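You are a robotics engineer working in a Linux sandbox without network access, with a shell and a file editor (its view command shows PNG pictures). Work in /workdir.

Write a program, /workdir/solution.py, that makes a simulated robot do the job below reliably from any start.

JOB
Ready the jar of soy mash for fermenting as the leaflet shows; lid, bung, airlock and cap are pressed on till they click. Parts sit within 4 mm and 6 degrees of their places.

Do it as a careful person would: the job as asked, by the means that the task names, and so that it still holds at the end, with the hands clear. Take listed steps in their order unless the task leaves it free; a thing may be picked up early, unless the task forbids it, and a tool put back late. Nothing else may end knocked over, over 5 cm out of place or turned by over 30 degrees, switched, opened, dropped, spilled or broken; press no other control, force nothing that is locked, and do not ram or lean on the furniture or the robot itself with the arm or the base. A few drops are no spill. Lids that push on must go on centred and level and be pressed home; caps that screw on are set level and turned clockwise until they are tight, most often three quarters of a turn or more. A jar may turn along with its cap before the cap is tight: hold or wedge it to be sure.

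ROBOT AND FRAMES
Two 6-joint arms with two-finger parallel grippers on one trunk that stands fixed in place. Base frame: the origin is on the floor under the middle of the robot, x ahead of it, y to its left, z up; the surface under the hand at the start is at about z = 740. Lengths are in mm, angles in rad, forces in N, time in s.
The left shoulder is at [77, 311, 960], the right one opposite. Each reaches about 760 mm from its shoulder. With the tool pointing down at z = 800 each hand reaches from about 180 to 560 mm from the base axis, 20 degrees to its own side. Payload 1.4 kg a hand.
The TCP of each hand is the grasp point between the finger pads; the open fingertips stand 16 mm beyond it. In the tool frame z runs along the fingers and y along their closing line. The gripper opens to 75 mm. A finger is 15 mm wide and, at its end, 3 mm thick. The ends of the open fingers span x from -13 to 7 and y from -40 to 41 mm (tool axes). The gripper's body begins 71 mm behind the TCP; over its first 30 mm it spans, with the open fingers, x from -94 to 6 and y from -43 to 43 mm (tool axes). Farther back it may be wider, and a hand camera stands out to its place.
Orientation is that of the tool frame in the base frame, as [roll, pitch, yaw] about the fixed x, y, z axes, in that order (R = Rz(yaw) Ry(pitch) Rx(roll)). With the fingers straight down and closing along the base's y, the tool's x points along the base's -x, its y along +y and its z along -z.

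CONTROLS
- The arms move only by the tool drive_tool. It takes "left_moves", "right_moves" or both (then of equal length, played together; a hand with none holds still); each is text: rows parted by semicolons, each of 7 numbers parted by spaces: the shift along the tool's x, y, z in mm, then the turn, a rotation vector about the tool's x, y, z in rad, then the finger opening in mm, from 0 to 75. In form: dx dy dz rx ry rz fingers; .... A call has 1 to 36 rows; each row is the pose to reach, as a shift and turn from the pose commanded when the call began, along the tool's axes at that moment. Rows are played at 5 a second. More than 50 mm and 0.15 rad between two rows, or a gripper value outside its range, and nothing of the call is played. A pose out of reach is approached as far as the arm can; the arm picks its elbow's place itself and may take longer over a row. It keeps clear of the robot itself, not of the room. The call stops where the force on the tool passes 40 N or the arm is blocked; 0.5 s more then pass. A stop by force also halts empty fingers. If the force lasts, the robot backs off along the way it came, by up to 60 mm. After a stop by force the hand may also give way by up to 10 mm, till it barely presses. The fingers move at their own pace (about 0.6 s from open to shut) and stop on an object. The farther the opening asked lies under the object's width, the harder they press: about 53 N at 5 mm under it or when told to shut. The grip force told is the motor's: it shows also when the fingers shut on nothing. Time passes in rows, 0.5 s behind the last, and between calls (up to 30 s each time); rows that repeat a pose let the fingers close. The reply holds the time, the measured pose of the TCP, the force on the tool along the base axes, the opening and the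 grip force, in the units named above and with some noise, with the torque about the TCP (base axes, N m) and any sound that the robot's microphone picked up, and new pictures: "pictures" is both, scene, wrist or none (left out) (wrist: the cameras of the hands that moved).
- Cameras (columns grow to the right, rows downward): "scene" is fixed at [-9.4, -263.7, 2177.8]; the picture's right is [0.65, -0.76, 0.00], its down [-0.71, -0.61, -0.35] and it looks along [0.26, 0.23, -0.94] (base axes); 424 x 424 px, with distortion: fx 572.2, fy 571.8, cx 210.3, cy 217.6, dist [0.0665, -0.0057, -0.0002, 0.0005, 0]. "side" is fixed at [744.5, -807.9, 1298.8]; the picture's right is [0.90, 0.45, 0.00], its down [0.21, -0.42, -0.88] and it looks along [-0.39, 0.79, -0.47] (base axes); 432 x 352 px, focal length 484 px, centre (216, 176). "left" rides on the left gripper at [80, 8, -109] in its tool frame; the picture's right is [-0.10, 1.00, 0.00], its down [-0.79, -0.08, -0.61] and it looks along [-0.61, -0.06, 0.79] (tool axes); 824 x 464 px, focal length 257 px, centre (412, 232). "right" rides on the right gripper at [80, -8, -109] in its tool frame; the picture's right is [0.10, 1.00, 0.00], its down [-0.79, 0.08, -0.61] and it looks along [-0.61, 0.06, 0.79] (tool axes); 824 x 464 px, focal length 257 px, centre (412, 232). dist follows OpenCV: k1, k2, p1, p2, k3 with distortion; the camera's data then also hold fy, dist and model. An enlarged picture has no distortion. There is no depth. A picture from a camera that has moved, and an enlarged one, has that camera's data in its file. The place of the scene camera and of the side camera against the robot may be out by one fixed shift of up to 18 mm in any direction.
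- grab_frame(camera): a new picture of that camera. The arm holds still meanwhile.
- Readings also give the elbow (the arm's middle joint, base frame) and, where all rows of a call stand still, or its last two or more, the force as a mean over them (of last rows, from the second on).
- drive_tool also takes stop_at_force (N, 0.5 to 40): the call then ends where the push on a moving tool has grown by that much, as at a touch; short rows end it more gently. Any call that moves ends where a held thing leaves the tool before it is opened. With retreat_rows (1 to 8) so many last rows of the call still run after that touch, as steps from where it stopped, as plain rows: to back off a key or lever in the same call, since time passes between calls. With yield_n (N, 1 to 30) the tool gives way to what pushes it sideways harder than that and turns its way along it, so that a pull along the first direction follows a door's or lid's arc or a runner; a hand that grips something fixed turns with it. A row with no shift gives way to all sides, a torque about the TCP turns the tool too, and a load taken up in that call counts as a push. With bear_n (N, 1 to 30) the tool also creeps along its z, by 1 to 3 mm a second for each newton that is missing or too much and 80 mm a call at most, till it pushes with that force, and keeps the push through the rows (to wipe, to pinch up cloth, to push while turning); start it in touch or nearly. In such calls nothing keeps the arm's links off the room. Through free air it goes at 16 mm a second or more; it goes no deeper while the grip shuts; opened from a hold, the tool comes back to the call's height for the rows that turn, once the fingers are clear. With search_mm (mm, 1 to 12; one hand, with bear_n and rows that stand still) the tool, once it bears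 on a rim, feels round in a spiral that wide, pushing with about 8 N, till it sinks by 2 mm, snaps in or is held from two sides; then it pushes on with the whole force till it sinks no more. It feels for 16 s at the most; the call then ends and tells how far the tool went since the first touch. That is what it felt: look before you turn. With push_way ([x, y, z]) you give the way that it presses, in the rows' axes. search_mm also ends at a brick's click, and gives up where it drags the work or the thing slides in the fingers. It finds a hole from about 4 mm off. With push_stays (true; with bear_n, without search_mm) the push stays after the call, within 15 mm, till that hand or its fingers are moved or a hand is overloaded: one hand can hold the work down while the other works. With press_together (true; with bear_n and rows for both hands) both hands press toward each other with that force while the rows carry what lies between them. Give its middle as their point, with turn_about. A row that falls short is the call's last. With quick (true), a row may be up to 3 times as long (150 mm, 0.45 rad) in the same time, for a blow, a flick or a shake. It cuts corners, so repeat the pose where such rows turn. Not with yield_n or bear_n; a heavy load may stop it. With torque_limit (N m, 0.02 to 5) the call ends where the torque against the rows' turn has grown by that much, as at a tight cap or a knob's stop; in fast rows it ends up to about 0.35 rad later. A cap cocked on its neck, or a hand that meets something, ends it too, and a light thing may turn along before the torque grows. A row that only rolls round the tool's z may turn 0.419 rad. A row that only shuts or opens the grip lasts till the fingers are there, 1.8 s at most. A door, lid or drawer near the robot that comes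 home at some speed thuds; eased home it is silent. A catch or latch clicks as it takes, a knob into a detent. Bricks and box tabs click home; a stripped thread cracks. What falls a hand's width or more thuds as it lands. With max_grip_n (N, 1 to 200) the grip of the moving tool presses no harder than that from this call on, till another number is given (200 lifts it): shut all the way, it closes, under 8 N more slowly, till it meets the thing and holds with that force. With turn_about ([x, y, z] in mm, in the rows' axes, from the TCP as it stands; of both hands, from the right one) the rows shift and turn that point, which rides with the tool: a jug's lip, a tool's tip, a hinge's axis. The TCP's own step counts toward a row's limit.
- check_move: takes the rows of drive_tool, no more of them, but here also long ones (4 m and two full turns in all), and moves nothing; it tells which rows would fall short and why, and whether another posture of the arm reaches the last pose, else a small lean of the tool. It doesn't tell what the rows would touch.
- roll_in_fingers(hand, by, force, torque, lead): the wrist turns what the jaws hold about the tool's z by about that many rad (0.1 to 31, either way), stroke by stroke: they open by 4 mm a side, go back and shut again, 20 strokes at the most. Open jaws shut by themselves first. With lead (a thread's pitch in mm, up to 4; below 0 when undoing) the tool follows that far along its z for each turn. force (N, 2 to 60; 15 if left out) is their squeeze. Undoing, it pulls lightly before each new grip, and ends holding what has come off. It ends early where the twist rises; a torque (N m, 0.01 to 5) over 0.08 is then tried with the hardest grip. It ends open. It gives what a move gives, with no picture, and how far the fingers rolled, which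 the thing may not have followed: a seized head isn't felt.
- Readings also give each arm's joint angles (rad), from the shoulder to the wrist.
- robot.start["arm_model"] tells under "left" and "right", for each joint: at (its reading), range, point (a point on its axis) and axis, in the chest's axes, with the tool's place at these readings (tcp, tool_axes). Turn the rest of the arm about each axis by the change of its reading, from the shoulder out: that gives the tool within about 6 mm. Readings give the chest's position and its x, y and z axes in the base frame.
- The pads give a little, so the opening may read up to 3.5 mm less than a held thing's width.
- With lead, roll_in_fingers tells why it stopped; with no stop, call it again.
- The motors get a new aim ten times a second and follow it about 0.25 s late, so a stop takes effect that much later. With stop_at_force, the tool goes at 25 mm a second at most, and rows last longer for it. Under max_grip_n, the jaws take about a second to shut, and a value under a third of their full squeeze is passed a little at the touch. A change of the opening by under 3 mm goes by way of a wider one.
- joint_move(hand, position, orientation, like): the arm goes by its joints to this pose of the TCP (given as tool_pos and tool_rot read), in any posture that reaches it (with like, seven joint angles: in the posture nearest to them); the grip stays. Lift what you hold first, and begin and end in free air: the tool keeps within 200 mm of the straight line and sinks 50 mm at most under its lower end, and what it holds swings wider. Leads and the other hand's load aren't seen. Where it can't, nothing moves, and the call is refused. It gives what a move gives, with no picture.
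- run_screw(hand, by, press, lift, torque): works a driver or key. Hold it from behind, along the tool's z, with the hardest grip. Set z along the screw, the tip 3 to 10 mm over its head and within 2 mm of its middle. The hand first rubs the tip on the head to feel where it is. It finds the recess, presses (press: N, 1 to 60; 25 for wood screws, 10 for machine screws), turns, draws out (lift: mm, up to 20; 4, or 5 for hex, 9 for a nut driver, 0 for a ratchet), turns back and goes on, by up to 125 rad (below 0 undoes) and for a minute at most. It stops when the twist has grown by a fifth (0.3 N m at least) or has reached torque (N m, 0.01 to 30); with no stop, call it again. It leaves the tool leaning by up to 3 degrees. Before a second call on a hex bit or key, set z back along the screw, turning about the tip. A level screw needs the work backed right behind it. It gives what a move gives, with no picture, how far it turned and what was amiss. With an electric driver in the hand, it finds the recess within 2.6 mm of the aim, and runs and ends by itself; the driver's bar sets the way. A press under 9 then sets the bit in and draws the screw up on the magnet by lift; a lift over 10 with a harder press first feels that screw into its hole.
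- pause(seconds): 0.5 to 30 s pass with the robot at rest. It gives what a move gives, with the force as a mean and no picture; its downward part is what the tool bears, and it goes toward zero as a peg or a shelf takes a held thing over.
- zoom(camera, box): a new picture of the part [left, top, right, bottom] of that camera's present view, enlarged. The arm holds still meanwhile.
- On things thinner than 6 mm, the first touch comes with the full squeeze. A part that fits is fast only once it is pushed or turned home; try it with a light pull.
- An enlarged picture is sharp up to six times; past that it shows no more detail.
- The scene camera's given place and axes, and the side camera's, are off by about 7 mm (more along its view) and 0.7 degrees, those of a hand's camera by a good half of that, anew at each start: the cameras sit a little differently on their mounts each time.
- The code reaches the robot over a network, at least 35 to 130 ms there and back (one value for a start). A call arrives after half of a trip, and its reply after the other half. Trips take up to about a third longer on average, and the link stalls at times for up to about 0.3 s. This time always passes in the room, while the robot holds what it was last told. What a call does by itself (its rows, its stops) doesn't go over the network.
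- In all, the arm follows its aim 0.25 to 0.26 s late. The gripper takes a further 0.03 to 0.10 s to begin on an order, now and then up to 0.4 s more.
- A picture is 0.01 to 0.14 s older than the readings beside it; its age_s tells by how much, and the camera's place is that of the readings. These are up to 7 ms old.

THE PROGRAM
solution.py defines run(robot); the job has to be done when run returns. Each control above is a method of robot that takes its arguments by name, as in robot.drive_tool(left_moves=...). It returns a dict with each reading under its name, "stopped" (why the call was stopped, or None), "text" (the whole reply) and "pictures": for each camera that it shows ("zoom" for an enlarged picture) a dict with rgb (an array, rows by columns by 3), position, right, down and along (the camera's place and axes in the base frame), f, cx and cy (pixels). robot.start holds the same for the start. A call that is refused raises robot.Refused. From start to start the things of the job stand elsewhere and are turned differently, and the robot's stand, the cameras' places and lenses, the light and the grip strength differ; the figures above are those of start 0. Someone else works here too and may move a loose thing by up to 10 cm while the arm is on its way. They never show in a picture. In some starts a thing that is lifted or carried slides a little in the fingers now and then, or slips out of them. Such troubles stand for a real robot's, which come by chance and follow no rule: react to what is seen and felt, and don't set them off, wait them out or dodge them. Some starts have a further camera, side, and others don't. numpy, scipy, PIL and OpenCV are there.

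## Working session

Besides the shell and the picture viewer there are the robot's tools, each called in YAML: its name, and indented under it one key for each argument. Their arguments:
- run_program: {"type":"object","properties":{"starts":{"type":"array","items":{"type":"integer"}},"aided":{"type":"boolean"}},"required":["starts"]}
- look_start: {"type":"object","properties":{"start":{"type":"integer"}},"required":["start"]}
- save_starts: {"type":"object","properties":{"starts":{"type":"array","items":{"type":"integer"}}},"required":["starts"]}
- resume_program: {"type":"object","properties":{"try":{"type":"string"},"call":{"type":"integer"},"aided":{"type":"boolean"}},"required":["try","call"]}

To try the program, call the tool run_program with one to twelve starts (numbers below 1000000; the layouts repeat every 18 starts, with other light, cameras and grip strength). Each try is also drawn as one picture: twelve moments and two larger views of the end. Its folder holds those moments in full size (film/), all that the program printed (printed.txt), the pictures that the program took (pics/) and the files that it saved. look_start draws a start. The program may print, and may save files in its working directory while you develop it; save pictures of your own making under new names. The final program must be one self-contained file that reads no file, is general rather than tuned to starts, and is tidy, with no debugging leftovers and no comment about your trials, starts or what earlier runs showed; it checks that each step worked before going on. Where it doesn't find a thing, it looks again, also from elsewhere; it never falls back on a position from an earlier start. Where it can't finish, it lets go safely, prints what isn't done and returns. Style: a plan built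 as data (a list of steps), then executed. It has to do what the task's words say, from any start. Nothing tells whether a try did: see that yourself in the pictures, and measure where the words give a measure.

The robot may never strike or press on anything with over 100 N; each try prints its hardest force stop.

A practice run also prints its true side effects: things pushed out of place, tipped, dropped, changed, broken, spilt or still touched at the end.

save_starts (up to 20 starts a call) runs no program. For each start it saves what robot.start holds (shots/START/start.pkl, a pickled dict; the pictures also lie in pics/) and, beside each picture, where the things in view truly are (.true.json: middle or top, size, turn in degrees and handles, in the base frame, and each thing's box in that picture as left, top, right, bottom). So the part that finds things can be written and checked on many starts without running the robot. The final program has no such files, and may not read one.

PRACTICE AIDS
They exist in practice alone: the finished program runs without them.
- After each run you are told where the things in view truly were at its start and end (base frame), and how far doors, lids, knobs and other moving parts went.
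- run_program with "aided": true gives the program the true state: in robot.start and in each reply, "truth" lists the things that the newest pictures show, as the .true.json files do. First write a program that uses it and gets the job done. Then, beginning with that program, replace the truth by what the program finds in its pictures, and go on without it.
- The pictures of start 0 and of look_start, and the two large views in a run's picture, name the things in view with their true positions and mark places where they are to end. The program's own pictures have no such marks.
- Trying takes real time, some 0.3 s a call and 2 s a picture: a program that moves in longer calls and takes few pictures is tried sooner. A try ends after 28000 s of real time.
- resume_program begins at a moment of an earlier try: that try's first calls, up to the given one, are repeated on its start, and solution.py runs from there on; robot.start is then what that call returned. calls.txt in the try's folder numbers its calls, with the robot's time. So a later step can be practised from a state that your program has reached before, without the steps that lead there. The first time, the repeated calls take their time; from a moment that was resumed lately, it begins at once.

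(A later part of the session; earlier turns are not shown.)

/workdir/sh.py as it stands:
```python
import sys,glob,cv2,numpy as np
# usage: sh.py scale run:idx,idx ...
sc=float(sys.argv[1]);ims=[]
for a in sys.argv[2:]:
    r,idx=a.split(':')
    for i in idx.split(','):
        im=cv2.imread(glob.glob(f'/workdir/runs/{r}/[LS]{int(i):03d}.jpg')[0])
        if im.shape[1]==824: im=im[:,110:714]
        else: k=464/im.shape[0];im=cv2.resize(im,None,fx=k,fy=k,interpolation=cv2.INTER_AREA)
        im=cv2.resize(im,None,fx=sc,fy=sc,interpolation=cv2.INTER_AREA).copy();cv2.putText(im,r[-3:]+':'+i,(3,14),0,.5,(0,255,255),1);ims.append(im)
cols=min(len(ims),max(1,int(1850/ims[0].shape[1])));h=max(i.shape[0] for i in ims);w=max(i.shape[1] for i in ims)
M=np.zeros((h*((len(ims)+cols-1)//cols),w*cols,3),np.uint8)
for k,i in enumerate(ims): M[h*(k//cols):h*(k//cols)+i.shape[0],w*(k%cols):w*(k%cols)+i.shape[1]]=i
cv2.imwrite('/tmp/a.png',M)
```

run_program:
  starts: [144,145,149,151,152,154]
  aided: true

```text
start 144: the program ran to its end; ended at 1633 s after 751 calls; force stops 0; side effects: none; picture: runs/034_start144/film.png
truly, at the start (base frame, mm): mash jar middle [522.0, 8.0, 800.0], turned 4.0 degrees; pressing plate middle [556.0, 442.0, 773.0], turned -173.0 degrees; stoneware weight middle [421.0, 416.0, 758.0], turned -91.0 degrees; stoneware weight middle [560.0, 283.0, 758.0], turned 146.0 degrees; sealing ring middle [487.0, 173.0, 753.0], turned 4.0 degrees; airlock float middle [476.0, -343.0, 764.0], turned 13.0 degrees; dial thermometer middle [482.0, -261.0, 766.0], turned -126.0 degrees; jar lid middle [521.0, -130.0, 765.0], turned -90.0 degrees; bored bung middle [338.0, -178.0, 751.0], turned 48.0 degrees; airlock middle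 [614.0, -285.0, 773.0], turned -167.0 degrees; airlock cap middle [393.0, -260.0, 757.0], turned 87.0 degrees; airlock board middle [483.0, -210.0, 765.0], turned -90.0 degrees; weight board middle [480.0, 321.0, 745.0], turned -91.0 degrees
truly, at the end (base frame, mm): mash jar middle [522.0, 8.0, 800.0], turned 4.0 degrees; pressing plate middle [500.0, 10.0, 829.0], turned 130.0 degrees; stoneware weight middle [499.0, 11.0, 835.0], turned -147.0 degrees; stoneware weight middle [500.0, 11.0, 819.0], turned 109.0 degrees; sealing ring middle [505.0, 7.0, 844.0], turned -16.0 degrees; airlock float middle [504.0, 8.0, 916.0], turned 63.0 degrees; dial thermometer middle [482.0, -261.0, 766.0], turned -126.0 degrees; jar lid middle [505.0, 6.0, 864.0], turned -74.0 degrees; bored bung middle [505.0, 7.0, 881.0], turned 63.0 degrees; airlock middle [505.0, 7.0, 905.0], turned -126.0 degrees; airlock cap middle [505.0, 7.0, 936.0], turned 158.0 degrees; weight board middle [480.0, 321.0, 745.0], turned -91.0 degrees; airlock board middle [483.0, -210.0, 765.0], turned -90.0 degrees
Setback: the left arm did not get there (stopped in row 9 (left hand): the held thing left the tool; the commanded pose is now the measured one).
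Setback: the cap does not stay in its place.
Setback: the cap cannot be taken as it lies.
Setback: the cap cannot be taken as it lies.
Setback: the cap cannot be taken as it lies.
Setback: the cap cannot be taken as it lies.

start 145: the program ran to its end; ended at 1841 s after 782 calls; force stops 0; side effects: none; picture: runs/034_start145/film.png
truly, at the start (base frame, mm): mash jar middle [538.0, -53.0, 800.0], turned -87.0 degrees; pressing plate middle [646.0, 280.0, 771.0], turned -76.0 degrees; stoneware weight middle [473.0, 285.0, 758.0], turned -90.0 degrees; stoneware weight middle [473.0, 195.0, 758.0], turned -90.0 degrees; sealing ring middle [568.0, 115.0, 754.0], turned -90.0 degrees; airlock float middle [563.0, -472.0, 754.0], turned -78.0 degrees; dial thermometer middle [294.0, -205.0, 774.0], turned -134.0 degrees; jar lid middle [567.0, -228.0, 765.0], turned -89.0 degrees; bored bung middle [452.0, -266.0, 761.0], turned 169.0 degrees; airlock middle [442.0, -358.0, 783.0], turned -1.0 degrees; airlock cap middle [649.0, -425.0, 747.0], turned -134.0 degrees; airlock board middle [530.0, -308.0, 765.0], turned -89.0 degrees; weight board middle [533.0, 190.0, 745.0], turned -90.0 degrees
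truly, at the end (base frame, mm): mash jar middle [538.0, -54.0, 800.0], turned -88.0 degrees; pressing plate middle [537.0, -39.0, 829.0], turned -112.0 degrees; stoneware weight middle [538.0, -40.0, 819.0], turned -121.0 degrees; stoneware weight middle [536.0, -39.0, 835.0], turned -125.0 degrees; sealing ring middle [538.0, -38.0, 844.0], turned -96.0 degrees; airlock float middle [536.0, -39.0, 915.0], turned -7.0 degrees; dial thermometer middle [541.0, -118.0, 794.0], turned -9.0 degrees; jar lid middle [537.0, -38.0, 864.0], turned -58.0 degrees; bored bung middle [537.0, -38.0, 880.0], turned -164.0 degrees; airlock middle [537.0, -38.0, 904.0], turned 33.0 degrees; airlock cap middle [538.0, -38.0, 935.0], turned -53.0 degrees; airlock board middle [530.0, -308.0, 765.0], turned -89.0 degrees; weight board middle [533.0, 190.0, 745.0], turned -90.0 degrees
Setback: the airlock is not to be seen.
Setback: the right arm did not get there (out of reach).
Setback: the right arm did not get there (out of reach).
Setback: the right arm did not get there (stopped in row 7 (right hand): the held thing left the tool; the commanded pose is now the measured one).

start 149: the program ran to its end; ended at 2245 s after 898 calls; force stops 0; side effects: none; picture: runs/034_start149/film.png
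truly, at the start (base frame, mm): mash jar middle [519.0, -7.0, 800.0], turned 28.0 degrees; pressing plate middle [598.0, 301.0, 770.0], turned -112.0 degrees; stoneware weight middle [423.0, 335.0, 758.0], turned -90.0 degrees; stoneware weight middle [423.0, 245.0, 758.0], turned -90.0 degrees; sealing ring middle [518.0, 165.0, 754.0], turned -90.0 degrees; airlock float middle [477.0, -449.0, 754.0], turned -132.0 degrees; dial thermometer middle [653.0, -374.0, 750.0], turned -21.0 degrees; jar lid middle [507.0, -179.0, 765.0], turned -94.0 degrees; bored bung middle [562.0, -357.0, 751.0], turned -67.0 degrees; airlock middle [437.0, -389.0, 783.0], turned 101.0 degrees; airlock cap middle [338.0, -260.0, 747.0], turned 27.0 degrees; weight board middle [483.0, 240.0, 745.0], turned -90.0 degrees; airlock board middle [463.0, -256.0, 765.0], turned -94.0 degrees
truly, at the end (base frame, mm): mash jar middle [518.0, -7.0, 800.0], turned 29.0 degrees; pressing plate middle [503.0, -15.0, 829.0], turned -145.0 degrees; stoneware weight middle [503.0, -15.0, 835.0], turned -139.0 degrees; stoneware weight middle [503.0, -16.0, 819.0], turned -121.0 degrees; sealing ring middle [503.0, -15.0, 844.0], turned -107.0 degrees; airlock float middle [504.0, -15.0, 915.0], turned -81.0 degrees; dial thermometer middle [572.0, 23.0, 794.0], turned 82.0 degrees; jar lid middle [504.0, -15.0, 864.0], turned -76.0 degrees; bored bung middle [504.0, -15.0, 880.0], turned -22.0 degrees; airlock middle [504.0, -15.0, 904.0], turned 143.0 degrees; airlock cap middle [504.0, -15.0, 935.0], turned 67.0 degrees; airlock board middle [465.0, -260.0, 765.0], turned -94.0 degrees; weight board middle [483.0, 240.0, 745.0], turned -90.0 degrees
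Setback: the cap does not stay in its place.
Setback: the thermometer is not to be seen in its place.
Setback: the thermometer cannot be taken as it lies.
Setback: the thermometer cannot be taken as it lies.
Setback: the thermometer cannot be taken as it lies.
Setback: the thermometer cannot be taken as it lies.

start 151: the program ran to its end; ended at 2470 s after 980 calls; force stops 1, the hardest at 40 N; side effects: jar cap is still touched; picture: runs/034_start151/film.png
truly, at the start (base frame, mm): mash jar middle [525.0, 32.0, 800.0], turned 81.0 degrees; pressing plate middle [676.0, 381.0, 763.0], turned -17.0 degrees; stoneware weight middle [473.0, 385.0, 758.0], turned -90.0 degrees; stoneware weight middle [473.0, 295.0, 758.0], turned -90.0 degrees; sealing ring middle [568.0, 215.0, 754.0], turned -90.0 degrees; airlock float middle [614.0, -342.0, 764.0], turned -92.0 degrees; dial thermometer middle [495.0, -336.0, 766.0], turned -104.0 degrees; jar lid middle [669.0, -248.0, 761.0], turned 8.0 degrees; bored bung middle [548.0, -145.0, 761.0], turned -98.0 degrees; airlock middle [409.0, -283.0, 773.0], turned -94.0 degrees; airlock cap middle [471.0, -159.0, 757.0], turned -14.0 degrees; weight board middle [533.0, 290.0, 745.0], turned -90.0 degrees; airlock board middle [533.0, -210.0, 765.0], turned -90.0 degrees
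truly, at the end (base frame, mm): mash jar middle [505.0, 17.0, 800.0], turned 89.0 degrees; pressing plate middle [504.0, -6.0, 829.0], turned -63.0 degrees; stoneware weight middle [504.0, -7.0, 819.0], turned -127.0 degrees; stoneware weight middle [504.0, -7.0, 835.0], turned -115.0 degrees; sealing ring middle [504.0, 0.0, 844.0], turned -95.0 degrees; airlock float middle [257.0, 452.0, 969.0], turned 63.0 degrees; dial thermometer middle [495.0, -336.0, 766.0], turned -104.0 degrees; jar lid middle [504.0, 0.0, 865.0], turned 67.0 degrees; bored bung middle [225.0, 452.0, 955.0], turned 104.0 degrees; airlock middle [246.0, 452.0, 966.0], turned 112.0 degrees; airlock cap middle [273.0, 453.0, 981.0], turned 160.0 degrees; weight board middle [533.0, 290.0, 745.0], turned -90.0 degrees; airlock board middle [533.0, -210.0, 765.0], turned -90.0 degrees
Setback: the cap is not to be seen in its place.
Setback: the airlock is not to be seen.
Setback: the cap is not where it was.
Setback: the cap is not to be seen in its place.
Setback: the left arm did not get there (stopped in row 6 (left hand): the arm was blocked; the commanded pose is now the measured one).

start 152: the program ran to its end; ended at 1246 s after 553 calls; force stops 0; side effects: none; picture: runs/034_start152/film.png
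truly, at the start (base frame, mm): mash jar middle [500.0, -132.0, 800.0], turned -172.0 degrees; pressing plate middle [615.0, 206.0, 769.0], turned 138.0 degrees; stoneware weight middle [423.0, 235.0, 758.0], turned -90.0 degrees; stoneware weight middle [423.0, 145.0, 758.0], turned -90.0 degrees; sealing ring middle [518.0, 65.0, 754.0], turned -90.0 degrees; airlock float middle [411.0, -527.0, 754.0], turned 77.0 degrees; dial thermometer middle [565.0, -258.0, 756.0], turned 144.0 degrees; jar lid middle [609.0, -389.0, 761.0], turned -171.0 degrees; bored bung middle [467.0, -532.0, 751.0], turned -174.0 degrees; airlock middle [433.0, -342.0, 783.0], turned 89.0 degrees; airlock cap middle [465.0, -464.0, 757.0], turned 85.0 degrees; airlock board middle [472.0, -354.0, 765.0], turned -88.0 degrees; weight board middle [483.0, 140.0, 745.0], turned -90.0 degrees
truly, at the end (base frame, mm): mash jar middle [499.0, -133.0, 800.0], turned -171.0 degrees; pressing plate middle [512.0, -130.0, 829.0], turned 94.0 degrees; stoneware weight middle [512.0, -131.0, 819.0], turned -128.0 degrees; stoneware weight middle [512.0, -130.0, 835.0], turned -118.0 degrees; sealing ring middle [515.0, -130.0, 844.0], turned -96.0 degrees; airlock float middle [571.0, -56.0, 756.0], turned -35.0 degrees; dial thermometer middle [565.0, -258.0, 756.0], turned 144.0 degrees; jar lid middle [516.0, -130.0, 865.0], turned -146.0 degrees; bored bung middle [596.0, -30.0, 756.0], turned 130.0 degrees; airlock middle [579.0, -48.0, 758.0], turned -43.0 degrees; airlock cap middle [560.0, -69.0, 761.0], turned -41.0 degrees; airlock board middle [472.0, -354.0, 765.0], turned -88.0 degrees; weight board middle [483.0, 140.0, 745.0], turned -90.0 degrees
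Setback: the cap is not where it was.
Setback: the cap cannot be taken as it lies.
Setback: the cap cannot be taken as it lies.
Setback: the cap cannot be taken as it lies.
Setback: the cap cannot be taken as it lies.

start 154: the program ran to its end; ended at 1517 s after 621 calls; force stops 0; side effects: none; picture: runs/034_start154/film.png
truly, at the start (base frame, mm): mash jar middle [519.0, 40.0, 800.0], turned 64.0 degrees; pressing plate middle [611.0, 422.0, 769.0], turned 101.0 degrees; stoneware weight middle [423.0, 385.0, 758.0], turned -90.0 degrees; stoneware weight middle [423.0, 295.0, 758.0], turned -90.0 degrees; sealing ring middle [518.0, 215.0, 754.0], turned -90.0 degrees; airlock float middle [397.0, -361.0, 754.0], turned 150.0 degrees; dial thermometer middle [231.0, -136.0, 774.0], turned -81.0 degrees; jar lid middle [503.0, -126.0, 765.0], turned -87.0 degrees; bored bung middle [383.0, -116.0, 761.0], turned -173.0 degrees; airlock middle [461.0, -325.0, 783.0], turned -82.0 degrees; airlock cap middle [372.0, -287.0, 755.0], turned -20.0 degrees; weight board middle [483.0, 290.0, 745.0], turned -90.0 degrees; airlock board middle [469.0, -207.0, 765.0], turned -87.0 degrees
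truly, at the end (base frame, mm): mash jar middle [519.0, 40.0, 800.0], turned 64.0 degrees; pressing plate middle [511.0, 30.0, 829.0], turned 63.0 degrees; stoneware weight middle [510.0, 30.0, 835.0], turned -135.0 degrees; stoneware weight middle [510.0, 30.0, 819.0], turned -128.0 degrees; sealing ring middle [512.0, 26.0, 844.0], turned -106.0 degrees; airlock float middle [512.0, 26.0, 916.0], turned -167.0 degrees; dial thermometer middle [231.0, -136.0, 774.0], turned -81.0 degrees; jar lid middle [512.0, 26.0, 865.0], turned -76.0 degrees; bored bung middle [512.0, 26.0, 881.0], turned -165.0 degrees; airlock middle [512.0, 26.0, 905.0], turned -47.0 degrees; airlock cap middle [512.0, 26.0, 936.0], turned -8.0 degrees; weight board middle [483.0, 290.0, 745.0], turned -90.0 degrees; airlock board middle [469.0, -207.0, 765.0], turned -87.0 degrees
Setback: the left arm did not get there (out of reach).
Setback: the left arm did not get there (out of reach).
Setback: the left arm did not get there (out of reach).
Setback: the left arm did not get there (out of reach).
Setback: the left arm did not get there (out of reach).
```

```bash
cd /workdir; cat > ev.sh <<'E'
#!/bin/bash
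# ev.sh run : key events
grep -E "=== STEP|SETBACK|heard|CHECK.*False|lower False|END|Traceback|REFUSED" /workdir/runs/$1/trace.txt | sed -E "s/CALL drive_tool //; s/=== STEP/S/; s/ cpu [0-9]+//" | cut -c1-${2:-90} | tr '\n' '|' ; echo
E
chmod +x ev.sh; for s in 144 145 149 151 152 154; do echo "== $s"; ./ev.sh 034_start$s 70; done
```

```text
== 144
[28 81] S 0 pressing plate real 161|[69 156] S 1 first weight real 295|[111 238] lower False vs seat [-0.8 -0.2 40.6 -1.   0.3] F [-4.6  2.5 |[146 282] S 2 second weight real 554|[177 359] S 3 sealing ring real 712|[188 395] SETBACK the left arm did not get there (stopped in row 9 (le|[204 415] S 3 sealing ring real 807|[231 499] S 4 lid real 949|[277 613] None ['heard: snap']|[281 616] S 5 bung real 1210|[319 702] None ['heard: snap']|[323 705] S 6 airlock real 1386|[364 792] None ['heard: snap']|[368 795] S 7 float real 1578|[398 869] S 8 cap real 1718|[440 969] CHECK cap (5.5,) False [ 0.4 -0.4 11.6 -0.1  0.3]|[460 1046] lower False vs seat [ 0.3 -1.5 10.   0.2 -0.1] F [-5.2  4.5|[487 1088] CHECK cap (5.5,) False [-2.2  2.  13.4  0.3  0.3]|[559 1232] CHECK cap (5.5,) False [-1.9  1.8 12.8  0.2  0.3]|[611 1352] CHECK cap (5.5,) False [-2.2  1.9 13.2  0.3  0.4]|[635 1416] None ['heard: pop']|[703 1527] CHECK cap (5.5,) False [-0.1 -0.  10.4  0.4  0.1]|[703 1527] SETBACK the cap does not stay in its place|[715 1558] S 8 cap real 3719|[715 1558] SETBACK the cap cannot be taken as it lies|[727 1584] S 8 cap real 3762|[727 1584] SETBACK the cap cannot be taken as it lies|[739 1609] S 8 cap real 3810|[739 1609] SETBACK the cap cannot be taken as it lies|[751 1632] S 8 cap real 3863|[751 1632] SETBACK the cap cannot be taken as it lies|[751 1632] END real 3869|
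== 145
[31 78] S 0 pressing plate real 156|[61 140] S 1 first weight real 263|[86 200] S 2 second weight real 366|[123 273] S 3 sealing ring real 509|[151 333] S 4 lid real 638|[189 433] None ['heard: snap']|[193 436] S 5 bung real 856|[229 520] None ['heard: snap']|[233 523] S 6 airlock real 1026|[280 620] None ['heard: snap']|[284 623] S 7 float real 1245|[345 732] S 8 cap real 1469|[390 819] CHECK cap (5.5,) False [ 1.7  1.  10.  -0.   0.4]|[420 885] CHECK cap (5.5,) False [ 0.3 -0.  11.  -0.1  0.5]|[461 969] CHECK cap (5.5,) False [ 4.6  3.3 14.5 -0.1  0.7]|[497 1061] None ['heard: snap']|[506 1068] CHECK cap () False [ 0.3  0.3  9.9 -0.1  0.4]|[513 1100] None ['heard: pop']|[527 1124] SETBACK the airlock is not to be seen|[544 1158] S 8 cap real 2484|[567 1232] CHECK cap (5.5,) False [  3.5 -16.3   3.2  -0.2   0.3]|[600 1320] CHECK cap (5.5,) False [  6.7 -18.2   3.3  -0.2   0.1]|[639 1425] None ['heard: snap']|[643 1428] S 9 thermometer real 3214|[645 1472] SETBACK the right arm did not get there (out of reach)|[662 1490] S 9 thermometer real 3372|[663 1528] SETBACK the right arm did not get there (out of reach)|[680 1542] S 9 thermometer real 3480|[716 1665] SETBACK the right arm did not get there (stopped in row 7 (|[735 1678] S 9 thermometer real 3717|[782 1841] END real 4020|
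== 149
[31 87] S 0 pressing plate real 175|[56 146] S 1 first weight real 273|[83 207] S 2 second weight real 390|[133 304] S 3 sealing ring real 568|[162 367] S 4 lid real 688|[207 480] None ['heard: snap']|[211 484] S 5 bung real 924|[244 560] lower False vs seat [-0.8 -0.6  7.4 -1.3  1. ] F [-2.9 -1.1 |[278 617] None ['heard: snap']|[282 620] S 6 airlock real 1234|[340 740] None ['heard: snap']|[344 743] S 7 float real 1492|[375 820] S 8 cap real 1633|[405 895] CHECK cap (5.5,) False [ 0.7 -3.2 10.4 -0.1  0.2]|[425 956] lower False vs seat [ 0.7  0.8  8.7 -0.6  0.2] F [-5.7 -3.4 |[447 999] lower False vs seat [-0.5  0.7  8.7 -1.   0.8] F [-3.4 -3.4 |[470 1039] CHECK cap (5.5,) False [-0.1 -0.3 10.2 -0.1  0.3]|[498 1115] CHECK cap (5.5,) False [ 0.  -0.1 10.3 -0.1  0.3]|[532 1203] CHECK cap (5.5,) False [-0.2 -0.2 10.3 -0.1  0.3]|[585 1341] CHECK cap (5.5,) False [  1.9 -11.4   6.7  -0.1   0.2]|[585 1341] SETBACK the cap does not stay in its place|[600 1372] S 8 cap real 2988|[607 1407] CHECK cap (5.5,) False [  3.9 -20.1   3.   -0.1   0.2]|[654 1562] None ['heard: snap']|[658 1565] S 9 thermometer real 3466|[737 1824] lower False vs seat [ 2.5 -2.1 55.4 -1.7 -0.9] F [-4.4  1.8|[781 1931] CHECK thermometer () False [  8.8 -14.9 -17.1   1.    0.6]|[837 2120] SETBACK the thermometer is not to be seen in its place|[853 2161] S 9 thermometer real 4711|[853 2161] SETBACK the thermometer cannot be taken as it lies|[868 2189] S 9 thermometer real 4767|[868 2189] SETBACK the thermometer cannot be taken as it lies|[883 2218] S 9 thermometer real 4826|[883 2218] SETBACK the thermometer cannot be taken as it lies|[898 2243] S 9 thermometer real 4882|[898 2243] SETBACK the thermometer cannot be taken as it lies|[898 2243] END real 4888|
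== 151
[30 76] S 0 pressing plate real 155|[71 154] S 1 first weight real 289|[104 218] S 2 second weight real 418|[125 279] lower False vs seat [ 1.8 -2.2 26.7 -0.1 -0.4] F [-5.4  2.7 |[146 311] lower False vs seat [ 1.5 -1.8 26.6 -0.  -0.2] F [-4.5  2.8 |[179 360] lower False vs seat [ 2.4 -0.9 26.7 -0.2 -0.3] F [-4.   3.2 |[219 415] S 3 sealing ring real 891|[264 511] S 4 lid real 1097|[317 636] None ['heard: snap']|[321 640] S 5 bung real 1370|[362 723] None ['heard: snap']|[366 726] S 6 airlock real 1543|[425 847] None ['heard: snap']|[429 850] S 7 float real 1818|[467 939] S 8 cap real 2019|[495 1016] CHECK cap (5.5,) False [3.4 2.6 7.4 0.1 0.2]|[564 1173] CHECK cap (5.5,) False [6.  1.2 8.8 0.1 0.1]|[606 1284] None ['heard: snap']|[615 1290] CHECK cap () False [7.2 1.2 8.5 0.1 0. ]|[620 1322] None ['heard: pop']|[652 1403] stopped in row 13 (left hand): the force on the tool passed|[652 1403] SETBACK the left arm did not get there (stopped in row 13 (|[658 1408] SETBACK the cap is not to be seen in its place|[676 1444] S 8 cap real 3251|[735 1624] SETBACK the airlock is not to be seen|[754 1665] S 8 cap real 3746|[808 1842] None ['heard: thud', 'stops so far: 1, the hardest at 40 N'|[814 1845] CHECK cap (5.5,) False [ 27.2  -2.6 -17.9  -1.1  -4.3]|[817 1899] SETBACK the cap is not where it was|[834 1916] S 8 cap real 4364|[912 2218] None ['heard: thud', 'stops so far: 1, the hardest at 40 N'|[917 2219] SETBACK the cap is not to be seen in its place|[934 2266] S 8 cap real 5197|[970 2436] None ['heard: pop', 'stops so far: 1, the hardest at 40 N']|[976 2445] SETBACK the left arm did not get there (stopped in row 6 (l|[980 2470] END real 5610|
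== 152
[28 85] S 0 pressing plate real 157|[73 165] S 1 first weight real 295|[118 257] S 2 second weight real 464|[179 366] S 3 sealing ring real 686|[211 456] S 4 lid real 865|[243 544] None ['heard: snap']|[247 547] S 5 bung real 1059|[301 661] None ['heard: snap']|[305 664] S 6 airlock real 1316|[355 762] None ['heard: snap']|[359 765] S 7 float real 1513|[389 838] S 8 cap real 1645|[423 928] CHECK cap (5.5,) False [ 0.3  0.2 11.6  0.   0.3]|[462 1031] None ['heard: snap']|[468 1034] CHECK cap () False [ 2.3  1.2  9.6 -0.1  0.5]|[473 1062] None ['heard: pop']|[496 1116] None ['heard: thud']|[502 1119] CHECK cap (5.5,) False [  6.2  31.8 -26.7   6.6  -0.1]|[504 1145] SETBACK the cap is not where it was|[517 1167] S 8 cap real 2377|[517 1167] SETBACK the cap cannot be taken as it lies|[529 1192] S 8 cap real 2424|[529 1192] SETBACK the cap cannot be taken as it lies|[541 1219] S 8 cap real 2474|[541 1219] SETBACK the cap cannot be taken as it lies|[553 1245] S 8 cap real 2531|[553 1245] SETBACK the cap cannot be taken as it lies|[553 1245] END real 2539|
== 154
[28 76] S 0 pressing plate real 145|[64 146] S 1 first weight real 273|[92 217] lower False vs seat [ 0.  -0.7 42.5 -0.1 -0. ] F [-3.   1.3  |[108 239] S 2 second weight real 433|[137 306] lower False vs seat [ 0.6 -0.4 26.2  0.2 -0.6] F [-3.   1.4 |[156 336] lower False vs seat [ 1.8 -0.3 25.4 -0.3 -0.4] F [-3.6  2.2 |[181 369] S 3 sealing ring real 733|[207 438] S 4 lid real 863|[248 544] None ['heard: snap']|[252 548] S 5 bung real 1086|[300 645] None ['heard: snap']|[304 649] S 6 airlock real 1277|[369 769] None ['heard: snap']|[373 772] S 7 float real 1500|[414 862] S 8 cap real 1658|[461 1020] CHECK cap (5.5,) False [ 0.3  0.5 11.9 -0.   0.2]|[496 1112] CHECK cap (5.5,) False [ 0.3  0.1 11.3  0.2  0.3]|[544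 1221] None ['heard: snap']|[553 1231] S 9 thermometer real 2408|[554 1272] SETBACK the left arm did not get there (out of reach)|[568 1292] S 9 thermometer real 2536|[570 1333] SETBACK the left arm did not get there (out of reach)|[584 1349] S 9 thermometer real 2664|[586 1390] SETBACK the left arm did not get there (out of reach)|[600 1406] S 9 thermometer real 2805|[602 1447] SETBACK the left arm did not get there (out of reach)|[616 1463] S 9 thermometer real 2920|[618 1504] SETBACK the left arm did not get there (out of reach)|[621 1517] END real 3020|
```

```bash
cd /workdir && awk '/STEP 8/{f=1} f' runs/034_start152/trace.txt | sed -n '8,62p' | cut -c1-135
```

```text
[401 893] look L097 r airlock q0.87 d[-0.4 -0.2  0.4]; cap q0.97 d[ 3.8  1.  -2. ]; bung q0.80; float q0.81
[401 893]        cap vsTruth [8.1 9.1 0.4] tilt 0.6/1.0
[401 893]        airlock vsTruth [7.  8.5 0.6] tilt 0.4/0.0
[402 893] look L098 l airlock q0.84 d[ 0.2  0.  -0.3]; cap q0.94 d[-0.8 -0.5  0.3]; bung q0.83; float q0.63
[402 893]    held-vs-entry [ 4.1  1.1 21.4 -0.3 -0.3]
[408 908] settle n=4 [-0.   0.2 -0.   0.3 -0.2 -0. ]
[409 908] look L099 r airlock q0.94 d[-0.  -0.2 -0. ]; cap q0.90 d[0.4 1.1 0.4]; bung q0.77; float q0.84
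[409 908]        cap vsTruth [7.6 8.4 0.7] tilt 0.2/0.0
[409 908]        airlock vsTruth [7.3 8.4 0.3] tilt 0.2/0.0
[410 908] look L100 l airlock q0.89 d[-0. -0. -0.]; cap q0.92 d[-0.3 -0.2  0.2]; bung q0.81; float q0.64
[410 908]    held-vs-entry [-0.1  0.8  3.7 -0.1  0.1]
[413 917] settle n=3 [-0.1 -0.3 -1.2  0.4 -0.1  0.1]
[414 917] look L101 r airlock q0.94 d[-0.  0.  0.]; cap q0.92 d[ 0.5 -0.2 -0.5]; bung q0.78; float q0.82
[414 917]        cap vsTruth [ 7.9  8.6 -0.1] tilt 0.5/1.0
[414 917]        airlock vsTruth [7.3 8.5 0.3] tilt 0.1/0.0
[415 917] look L102 l airlock q0.90 d[-0. -0. -0.]; cap q0.92 d[-0.6 -0.3  0.2]; bung q0.81; float q0.66
[415 917]    held-vs-entry [-0.1 -0.3  3.9 -0.4  0.2]
[416 924] dip 8.0 moved [  0.2   0.8 -11.7] F [-2.8 -0.5 -0.5]
[416 924] lower True vs seat [-0.4  0.3  2.  -0.9  1.5] F [-2.8 -0.5 -0.5]
[417 925] fingers 60 -> 60.4 tool [ 514.7 -124.6  951.3] F [-1.6 -0.5 -1.6]
[419 928] fingers 75 -> 75.0 tool [ 515.5 -125.4  980.3] F [-1.  0.  0.]
[420 928] look L103 l airlock q0.64 d[-0.  0.  0.]; cap q0.94 d[ 0.4  0.2 -1. ]; bung q0.82
[421 928] look L104 r airlock q0.72 d[-3.7 -1.8 -5.8]; cap q0.83 d[0.  0.  0.1]; bung q0.76
[421 928]        cap vsTruth [6.9 8.7 0.2] tilt 0.4/0.0
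[421 928]        airlock vsTruth [ 3.7  6.6 -5.6] tilt 0.2/0.0
[422 928] look L105 r airlock q0.74 d[-2.3 -1.3  1.9]; cap q0.91 d[2.8 1.5 6.3]; bung q0.75
[422 928]        cap vsTruth [5.6 8.  1.5] tilt 0.4/0.0
[422 928]        airlock vsTruth [ 1.4  5.3 -3.7] tilt 0.3/0.0
[423 928] look L106 l airlock q0.69 d[ 6.1  3.4 -6.2]; cap q0.96 d[ 1.1  0.8 -0.8]; lid q0.79; bung q0.82
[423 928] CHECK cap (5.5,) False [ 0.3  0.2 11.6  0.   0.3]
[423 928] plan cap right final c1.1 h12 ph36 [ 518. -123.  950.] az23 p36 -> [ 518. -123.  943.] az24 p36
[425 945] look L107 r cap q0.82 d[-0.  0.  0.]
[425 945]        cap vsTruth [6.7 8.8 0.7] tilt 0.4/0.0
[428 952] settle n=1 [-0.4 -0.   0.8 -0.  -0.1  0.1]
[429 953] fingers 0 -> 40.6 tool [ 518.4 -122.8  948.9] F [-1.7 -1.2  0.3]
[430 955] comes_loose True [ 0.8  0.8 14.4]
[434 961] look L108 r airlock q0.87 d[3.6 1.8 7.2]; cap q0.96 d[ 1.4  1.8 -0.9]; bung q0.76; float q0.82
[434 961]        cap vsTruth [ 8.9 10.1  0.4] tilt 0.7/1.0
[434 961]        airlock vsTruth [11.  10.7 -2.7] tilt 0.1/0.0
[435 961] look L109 l airlock q0.84 d[-3.7 -1.9  3.5]; cap q0.93 d[-1.6 -0.8  0.9]; lid q0.82; bung q0.85; float q0.64
[435 961]    held-vs-entry [ 0.3  0.5 14.5 -0.2 -0.4]
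[442 979] settle n=5 [-0.4  0.1 -0.   0.7  0.2  0.4]
[443 979] look L110 r airlock q0.85 d[-0.1  0.1  0. ]; cap q0.94 d[ 1.1 -1.3 -0.2]; bung q0.79; float q0.85
[443 979]        cap vsTruth [7.5 9.5 0.6] tilt 1.1/1.0
[443 979]        airlock vsTruth [7.1 8.8 0.8] tilt 0.2/0.0
[444 979] look L111 l airlock q0.90 d[-0.  0. -0.]; cap q0.91 d[-0.8 -0.4  0.3]; bung q0.83; float q0.63
[444 979]    held-vs-entry [ 0.6 -1.9  3.1 -0.9 -0.1]
[445 987] settle n=1 [-0.3  0.1 -0.4  0.4  0.  -0.4]
[446 987] look L112 r airlock q0.87 d[-0.1 -0.   0. ]; cap q0.95 d[ 0.3  0.4 -0.3]; bung q0.75; float q0.82
[446 987]        cap vsTruth [7.7 9.2 0.9] tilt 0.5/0.0
[446 987]        airlock vsTruth [7.1 8.8 0.8] tilt 0.2/0.0
[447 987] look L113 l airlock q0.88 d[ 0.  0. -0.]; cap q0.95 d[-0.4 -0.2  0.2]; bung q0.83; float q0.62
[447 987]    held-vs-entry [ 0.1  0.1  3.3 -0.4 -0. ]
[448 994] dip 8.0 moved [ -0.1  -0.4 -10.3] F [-1.7 -0.2  0.2]
[448 994] lower True vs seat [-0.4 -0.6  2.8 -1.   1.1] F [-1.7 -0.2  0.2]
```

```bash
cd /workdir && grep -A12 "STEP 9" runs/034_start154/trace.txt | head -16 | cut -c1-420; echo; grep -A6 "STEP 9" runs/034_start145/trace.txt | head -7 | cut -c1-420; echo; for s in 144 151 154 149; do echo $s; grep -B12 "lower False" runs/034_start$s/trace.txt | grep -E "held-vs|dip|lower|vsTruth" | cut -c1-100 | head -24; done
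```

```text
[553 1231] === STEP 9 thermometer real 2408 cpu 436
[553 1231] plan thermometer left STAGE c11.5 h28 ph-132 [ 238. -133.  786.] az-67 p48 -> [280. 333. 764.] az-90 p42
[554 1272] CALL drive_tool None ["left hand out of reach, approached as far as the arm can: row 36 (row 36: the arm would meet the robot's body; short by 4.0 mm and 0.0 rad)"]
[554 1272] SETBACK the left arm did not get there (out of reach)
[568 1292] survey S135 missing []
[568 1292] === STEP 9 thermometer real 2536 cpu 487
[568 1292] plan thermometer left STAGE c11.5 h28 ph-132 [ 238. -133.  787.] az-67 p48 -> [280. 333. 764.] az-90 p42
[570 1333] CALL drive_tool None ["left hand out of reach, approached as far as the arm can: row 7 (row 7: the arm would meet the robot's body; short by 5.0 mm and 0.0 rad)"]
[570 1333] SETBACK the left arm did not get there (out of reach)
[584 1349] survey S136 missing []
[584 1349] === STEP 9 thermometer real 2664 cpu 534
[584 1349] plan thermometer left STAGE c11.5 h28 ph-132 [ 238. -133.  787.] az-71 p48 -> [280. 333. 764.] az-90 p42
[586 1390] CALL drive_tool None ["left hand out of reach, approached as far as the arm can: row 7 (row 7: the arm would meet the robot's body; short by 4.0 mm and 0.0 rad)"]
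[586 1390] SETBACK the left arm did not get there (out of reach)
[600 1406] survey S137 missing []
[600 1406] === STEP 9 thermometer real 2805 cpu 581

[643 1428] === STEP 9 thermometer real 3214 cpu 589
[643 1428] plan thermometer right STAGE c9.6 h28 ph-132 [ 273. -198.  787.] az-26 p48 -> [ 280. -267.  764.] az-90 p42
[645 1472] CALL drive_tool None ["right hand out of reach, approached as far as the arm can: row 10 (row 10: the arm would meet the robot's body; short by 12.0 mm and 0.0 rad)"]
[645 1472] SETBACK the right arm did not get there (out of reach)
[662 1490] survey S176 missing []
[662 1490] === STEP 9 thermometer real 3372 cpu 648
[662 1490] plan thermometer right STAGE c9.7 h28 ph-132 [ 273. -199.  787.] az-24 p48 -> [ 280. -267.  764.] az-90 p42

144
[103 223]         weight vsTruth [-4.9 -4.8 -0.7] tilt 1.0/1.0
[104 223]    held-vs-entry [ 0.3  0.8  3.1 -1.  -0.3]
[107 228]         weight vsTruth [-4.4 -3.9 -0. ] tilt 1.3/2.0
[108 228]    held-vs-entry [-0.2 -0.4  3.7 -1.3 -0.1]
[109 233] dip 8.0 moved [-1.1  0.5 -4.7] F [-1.   0.5  0.6]
[110 236] dip 8.0 moved [-0.3 -1.  -0. ] F [0.7 0.7 2.4]
[111 238] dip 8.0 moved [ 1.   0.6 -0.4] F [-4.6  2.5  1.5]
[111 238] lower False vs seat [-0.8 -0.2 40.6 -1.   0.3] F [-4.6  2.5  1.5]
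[452 1023]        cap vsTruth [-2.6 -6.   0.2] tilt 0.3/0.0
[452 1023]        airlock vsTruth [ -4.8  -3.9 -10.4] tilt 0.8/0.0
[453 1023]    held-vs-entry [-0.5  1.  22.6  0.2 -0.2]
[456 1035]        cap vsTruth [-4.2 -5.2  0.8] tilt 0.2/0.0
[457 1035]    held-vs-entry [-0.1 -0.2  2.7  0.2 -0.2]
[458 1042] dip 7.7 moved [ 0.2 -1.2 -2.5] F [-0.4  0.9  2.4]
[459 1044] dip 5.2 moved [ 0.2 -0.3 -0.2] F [-1.8  2.6  2.9]
[460 1046] dip 5.0 moved [-0.   0.2  0. ] F [-5.2  4.5  1. ]
[460 1046] lower False vs seat [ 0.3 -1.5 10.   0.2 -0.1] F [-5.2  4.5  1. ]
151
[116 259]         weight vsTruth [ 3.9 -4.9 -1.8] tilt 0.6/0.0
[116 259]        g plate vsTruth [ 2.  -3.9 -1. ] tilt 0.3/0.0
[117 259]    held-vs-entry [-7.9 -1.3 23.7  0.5  0.1]
[121 270]         weight vsTruth [ 2.7 -3.7 -0.6] tilt 0.1/0.0
[122 270]    held-vs-entry [ 0.1  0.2  3.3 -0.  -0.2]
[123 275] dip 8.0 moved [ 0.3 -0.3 -2.6] F [-2.8  1.8  1.6]
[124 277] dip 8.0 moved [ 0.6 -1.3 -0.3] F [-3.3  3.8  2.2]
[125 279] dip 8.0 moved [ 0.7 -0.8  0.3] F [-5.4  2.7  2.1]
[125 279] lower False vs seat [ 1.8 -2.2 26.7 -0.1 -0.4] F [-5.4  2.7  2.1]
[137 294]         weight vsTruth [ 2.6 -4.3 -0.3] tilt 0.1/0.0
[138 294]    held-vs-entry [ 0.3 -0.7  1.7 -0.1 -0.1]
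[142 301]         weight vsTruth [ 2.2 -3.5 -0.7] tilt 0.2/0.0
[143 301]    held-vs-entry [-0.5  0.1  2.4  0.1 -0. ]
[144 307] dip 8.0 moved [-0.   0.3 -1.5] F [-1.7  0.4  1.4]
[145 309] dip 8.0 moved [ 1.2 -1.7 -0.3] F [-5.8  3.2  0.9]
[146 311] dip 8.0 moved [ 0.8 -0.5 -0. ] F [-4.5  2.8  0.8]
[146 311] lower False vs seat [ 1.5 -1.8 26.6 -0.  -0.2] F [-4.5  2.8  0.8]
[172 346]         weight vsTruth [ 2.2 -3.4 -0. ] tilt 0.4/1.0
[173 346]    held-vs-entry [ 0.9  1.3  2.9  0.2 -0.3]
[175 351]         weight vsTruth [ 2.8 -3.8 -0.1] tilt 0.2/0.0
[176 351]    held-vs-entry [ 0.2  0.   2.9 -0.2 -0.2]
[177 356] dip 8.0 moved [ 0.1  0.3 -2.1] F [-2.6  2.   0.7]
[178 358] dip 8.0 moved [ 1.  -0.9 -0.1] F [-6.2  3.9  0.5]
[179 360] dip 8.0 moved [ 1.  -0.3  0.1] F [-4.   3.2  1.7]
154
[84 203]         weight vsTruth [12.2 -8.1 -0. ] tilt 0.3/1.0
[85 203]    held-vs-entry [ 0.3  0.7  3.9 -0.  -0.3]
[88 208]         weight vsTruth [11.9 -7.9  0.1] tilt 0.4/1.0
[89 208]    held-vs-entry [ 0.2 -0.6  4.2 -0.2 -0.2]
[90 212] dip 8.0 moved [-0.7  0.5 -3.8] F [-5.9  1.7 -0.1]
[91 215] dip 8.0 moved [ 0.1 -0.4 -0.2] F [-3.2  2.1  1.2]
[92 217] dip 8.0 moved [ 0.6 -0.3  0.3] F [-3.   1.3  1.3]
[92 217] lower False vs seat [ 0.  -0.7 42.5 -0.1 -0. ] F [-3.   1.3  1.3]
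[128 290]         weight vsTruth [12.6 -8.2 -0.6] tilt 0.4/1.0
[129 290]    held-vs-entry [-0.5 -0.8  3.8  0.  -0.4]
[133 297]         weight vsTruth [11.7 -8.2 -0.6] tilt 0.7/1.0
[134 297]    held-vs-entry [-0.2 -0.1  3.6  0.2 -0.6]
[135 302] dip 8.0 moved [-0.1  0.6 -3.3] F [ 0.1 -0.6  1.4]
[136 304] dip 8.0 moved [ 0.5 -0.4 -0.4] F [-3.6  1.5  1.7]
[137 306] dip 8.0 moved [ 0.4 -0.5  0.2] F [-3.   1.4  2.8]
[137 306] lower False vs seat [ 0.6 -0.4 26.2  0.2 -0.6] F [-3.   1.4  2.8]
[140 310]         weight vsTruth [12.8 -8.3 -0.3] tilt 0.2/0.0
[140 310]        g plate vsTruth [13.3 -9.2  0.5] tilt 1.4/0.0
[141 310]    held-vs-entry [-1.   3.1  8.   0.4  0. ]
[152 327]         weight vsTruth [12.6 -8.2 -0.7] tilt 0.5/1.0
[153 327]    held-vs-entry [ 0.4 -0.1  3.8 -0.2 -0.3]
[154 332] dip 8.0 moved [-0.6  1.  -4.1] F [-2.7  1.7  1.9]
[155 334] dip 8.0 moved [ 1.4 -0.9  0. ] F [-3.2  0.7  2.7]
[156 336] dip 8.0 moved [ 0.7 -0.2 -0.4] F [-3.6  2.2  2.1]
149
[234 542]        lid vsTruth [ 6.9  3.4 -0.4] tilt 0.3/0.0
[235 542]    held-vs-entry [ 0.3  0.8  3.4  2.  -0.1]
[240 552]        bung vsTruth [ 7.6  3.6 -0.3] tilt 0.7/1.0
[240 552]        lid vsTruth [ 6.9  3.2 -0.3] tilt 0.3/0.0
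[241 552]    held-vs-entry [ 0.2 -0.1  3.9 -0.9  0.3]
[242 557] dip 8.0 moved [-0.7 -0.3 -6.4] F [-3.7 -1.9  1.3]
[243 559] dip 3.4 moved [ 0.3 -0.3  0.4] F [ 0.3 -0.2  2. ]
[244 560] dip 3.8 moved [-0.2  0.3 -0.4] F [-2.9 -1.1  1.2]
[244 560] lower False vs seat [-0.8 -0.6  7.4 -1.3  1. ] F [-2.9 -1.1  1.2]
[415 930]        airlock vsTruth [10.1  5.7 -3.7] tilt 0.1/0.0
[416 930]    held-vs-entry [ 0.2  2.9 13.9  0.4  0.2]
[421 946]        cap vsTruth [7.8 3.7 0. ] tilt 0.4/0.0
[421 946]        airlock vsTruth [ 6.8  3.  -0.4] tilt 0.2/0.0
[422 946]    held-vs-entry [ 0.5  0.1  1.9 -0.4 -0. ]
[423 953] dip 6.9 moved [ 1.   0.  -2.8] F [-4.5 -3.1 -0.3]
[424 955] dip 4.0 moved [-0.1  0.1 -0.2] F [-6.2 -4.1 -0.8]
[425 956] dip 3.8 moved [-0.6  0.6 -0.1] F [-5.7 -3.4 -0.9]
[425 956] lower False vs seat [ 0.7  0.8  8.7 -0.6  0.2] F [-5.7 -3.4 -0.9]
[435 973]        airlock vsTruth [ 6.7  3.  -0.1] tilt 1.7/0.0
[436 973]    held-vs-entry [ 0.2 -1.3  4.3 -0.9  0.1]
[443 987]        cap vsTruth [ 7.6  3.7 -0.4] tilt 0.6/1.0
[443 987]        airlock vsTruth [ 6.7  3.  -0.1] tilt 1.9/0.0
[444 987]    held-vs-entry [-0.4  0.4  4.2 -0.6  0.4]
[445 996] dip 8.0 moved [ 0.1  0.7 -4.9] F [-3.9 -2.8  0.1]
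```

```bash
cd /workdir && grep -E "^\[(121|122|142|143|175|176|20[0-9]|21[0-3]) " runs/034_start151/trace.txt | grep -v vsTruth | cut -c1-130; python3 sh.py 1.0 034_start151:$(grep -E "^\[(121|122|142|143|175|176) .*look" runs/034_start151/trace.txt | grep -o "L[0-9]*" | tr -d L | sed 's/^0*//' | paste -sd,)
```

```text
[121 270] look L031 l !g plate q0.81 d[-0.1  0.1 -0. ];  weight q0.89 d[ 0.8 -0.4  0.2]; lid q0.91; sleeve q0.76;  weight q0.69; b
[122 270] look L032 r g plate q0.70 d[-0.4 -0.2  0.2];  weight q0.84 d[-0.7  0.4  0.3]; sleeve q0.83;  weight q0.62
[122 270]    held-vs-entry [ 0.1  0.2  3.3 -0.  -0.2]
[142 301] look L039 l !g plate q0.82 d[-0.1  0.   0. ];  weight q0.87 d[ 0.7 -0.5 -0.4]; lid q0.91; sleeve q0.76;  weight q0.68; b
[143 301] look L040 r g plate q0.67 d[ 0.1 -0.1  0. ];  weight q0.86 d[-0.9  0.5  0.4]; sleeve q0.84;  weight q0.69
[143 301]    held-vs-entry [-0.5  0.1  2.4  0.1 -0. ]
[175 351] look L049 l !g plate q0.88 d[-0.1  0.   0. ];  weight q0.86 d[ 0.9 -0.3 -0.4]; lid q0.92; sleeve q0.75;  weight q0.68; b
[176 351] look L050 r g plate q0.70 d[-0.  -0.1  0. ];  weight q0.86 d[-0.8  0.4  0.4]; sleeve q0.87;  weight q0.72
[176 351]    held-vs-entry [ 0.2  0.   2.9 -0.2 -0.2]
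[208 402] settle n=9 [ 0.2  0.3  0.9 -0.6 -0.8  0.2]
[209 402] look L057 l !g plate q0.80 d[-0.  0.  0.];  weight q0.89 d[ 1.1 -0.1 -0.5]; lid q0.88; sleeve q0.76;  weight q0.71; bung
[210 402] look L058 r g plate q0.75 d[ 0. -0.  0.];  weight q0.85 d[-0.6  0.3  0.2]; sleeve q0.80;  weight q0.71
[210 402]    held-vs-entry [ 0.4 -0.1  1.8  0.4  0.8]
[211 409] dip 8.0 moved [-0.8  0.5 -6.6] F [ 0.8 -0.5  0.1]
[212 410] lower True vs seat [-1.   0.3  8.1  0.1  0.3] F [ 0.2  0.1 -1. ]
[213 412] fingers 61 -> 61.1 tool [518.8  13.5 858.9] F [ 1.4  0.5 -0.1]
```

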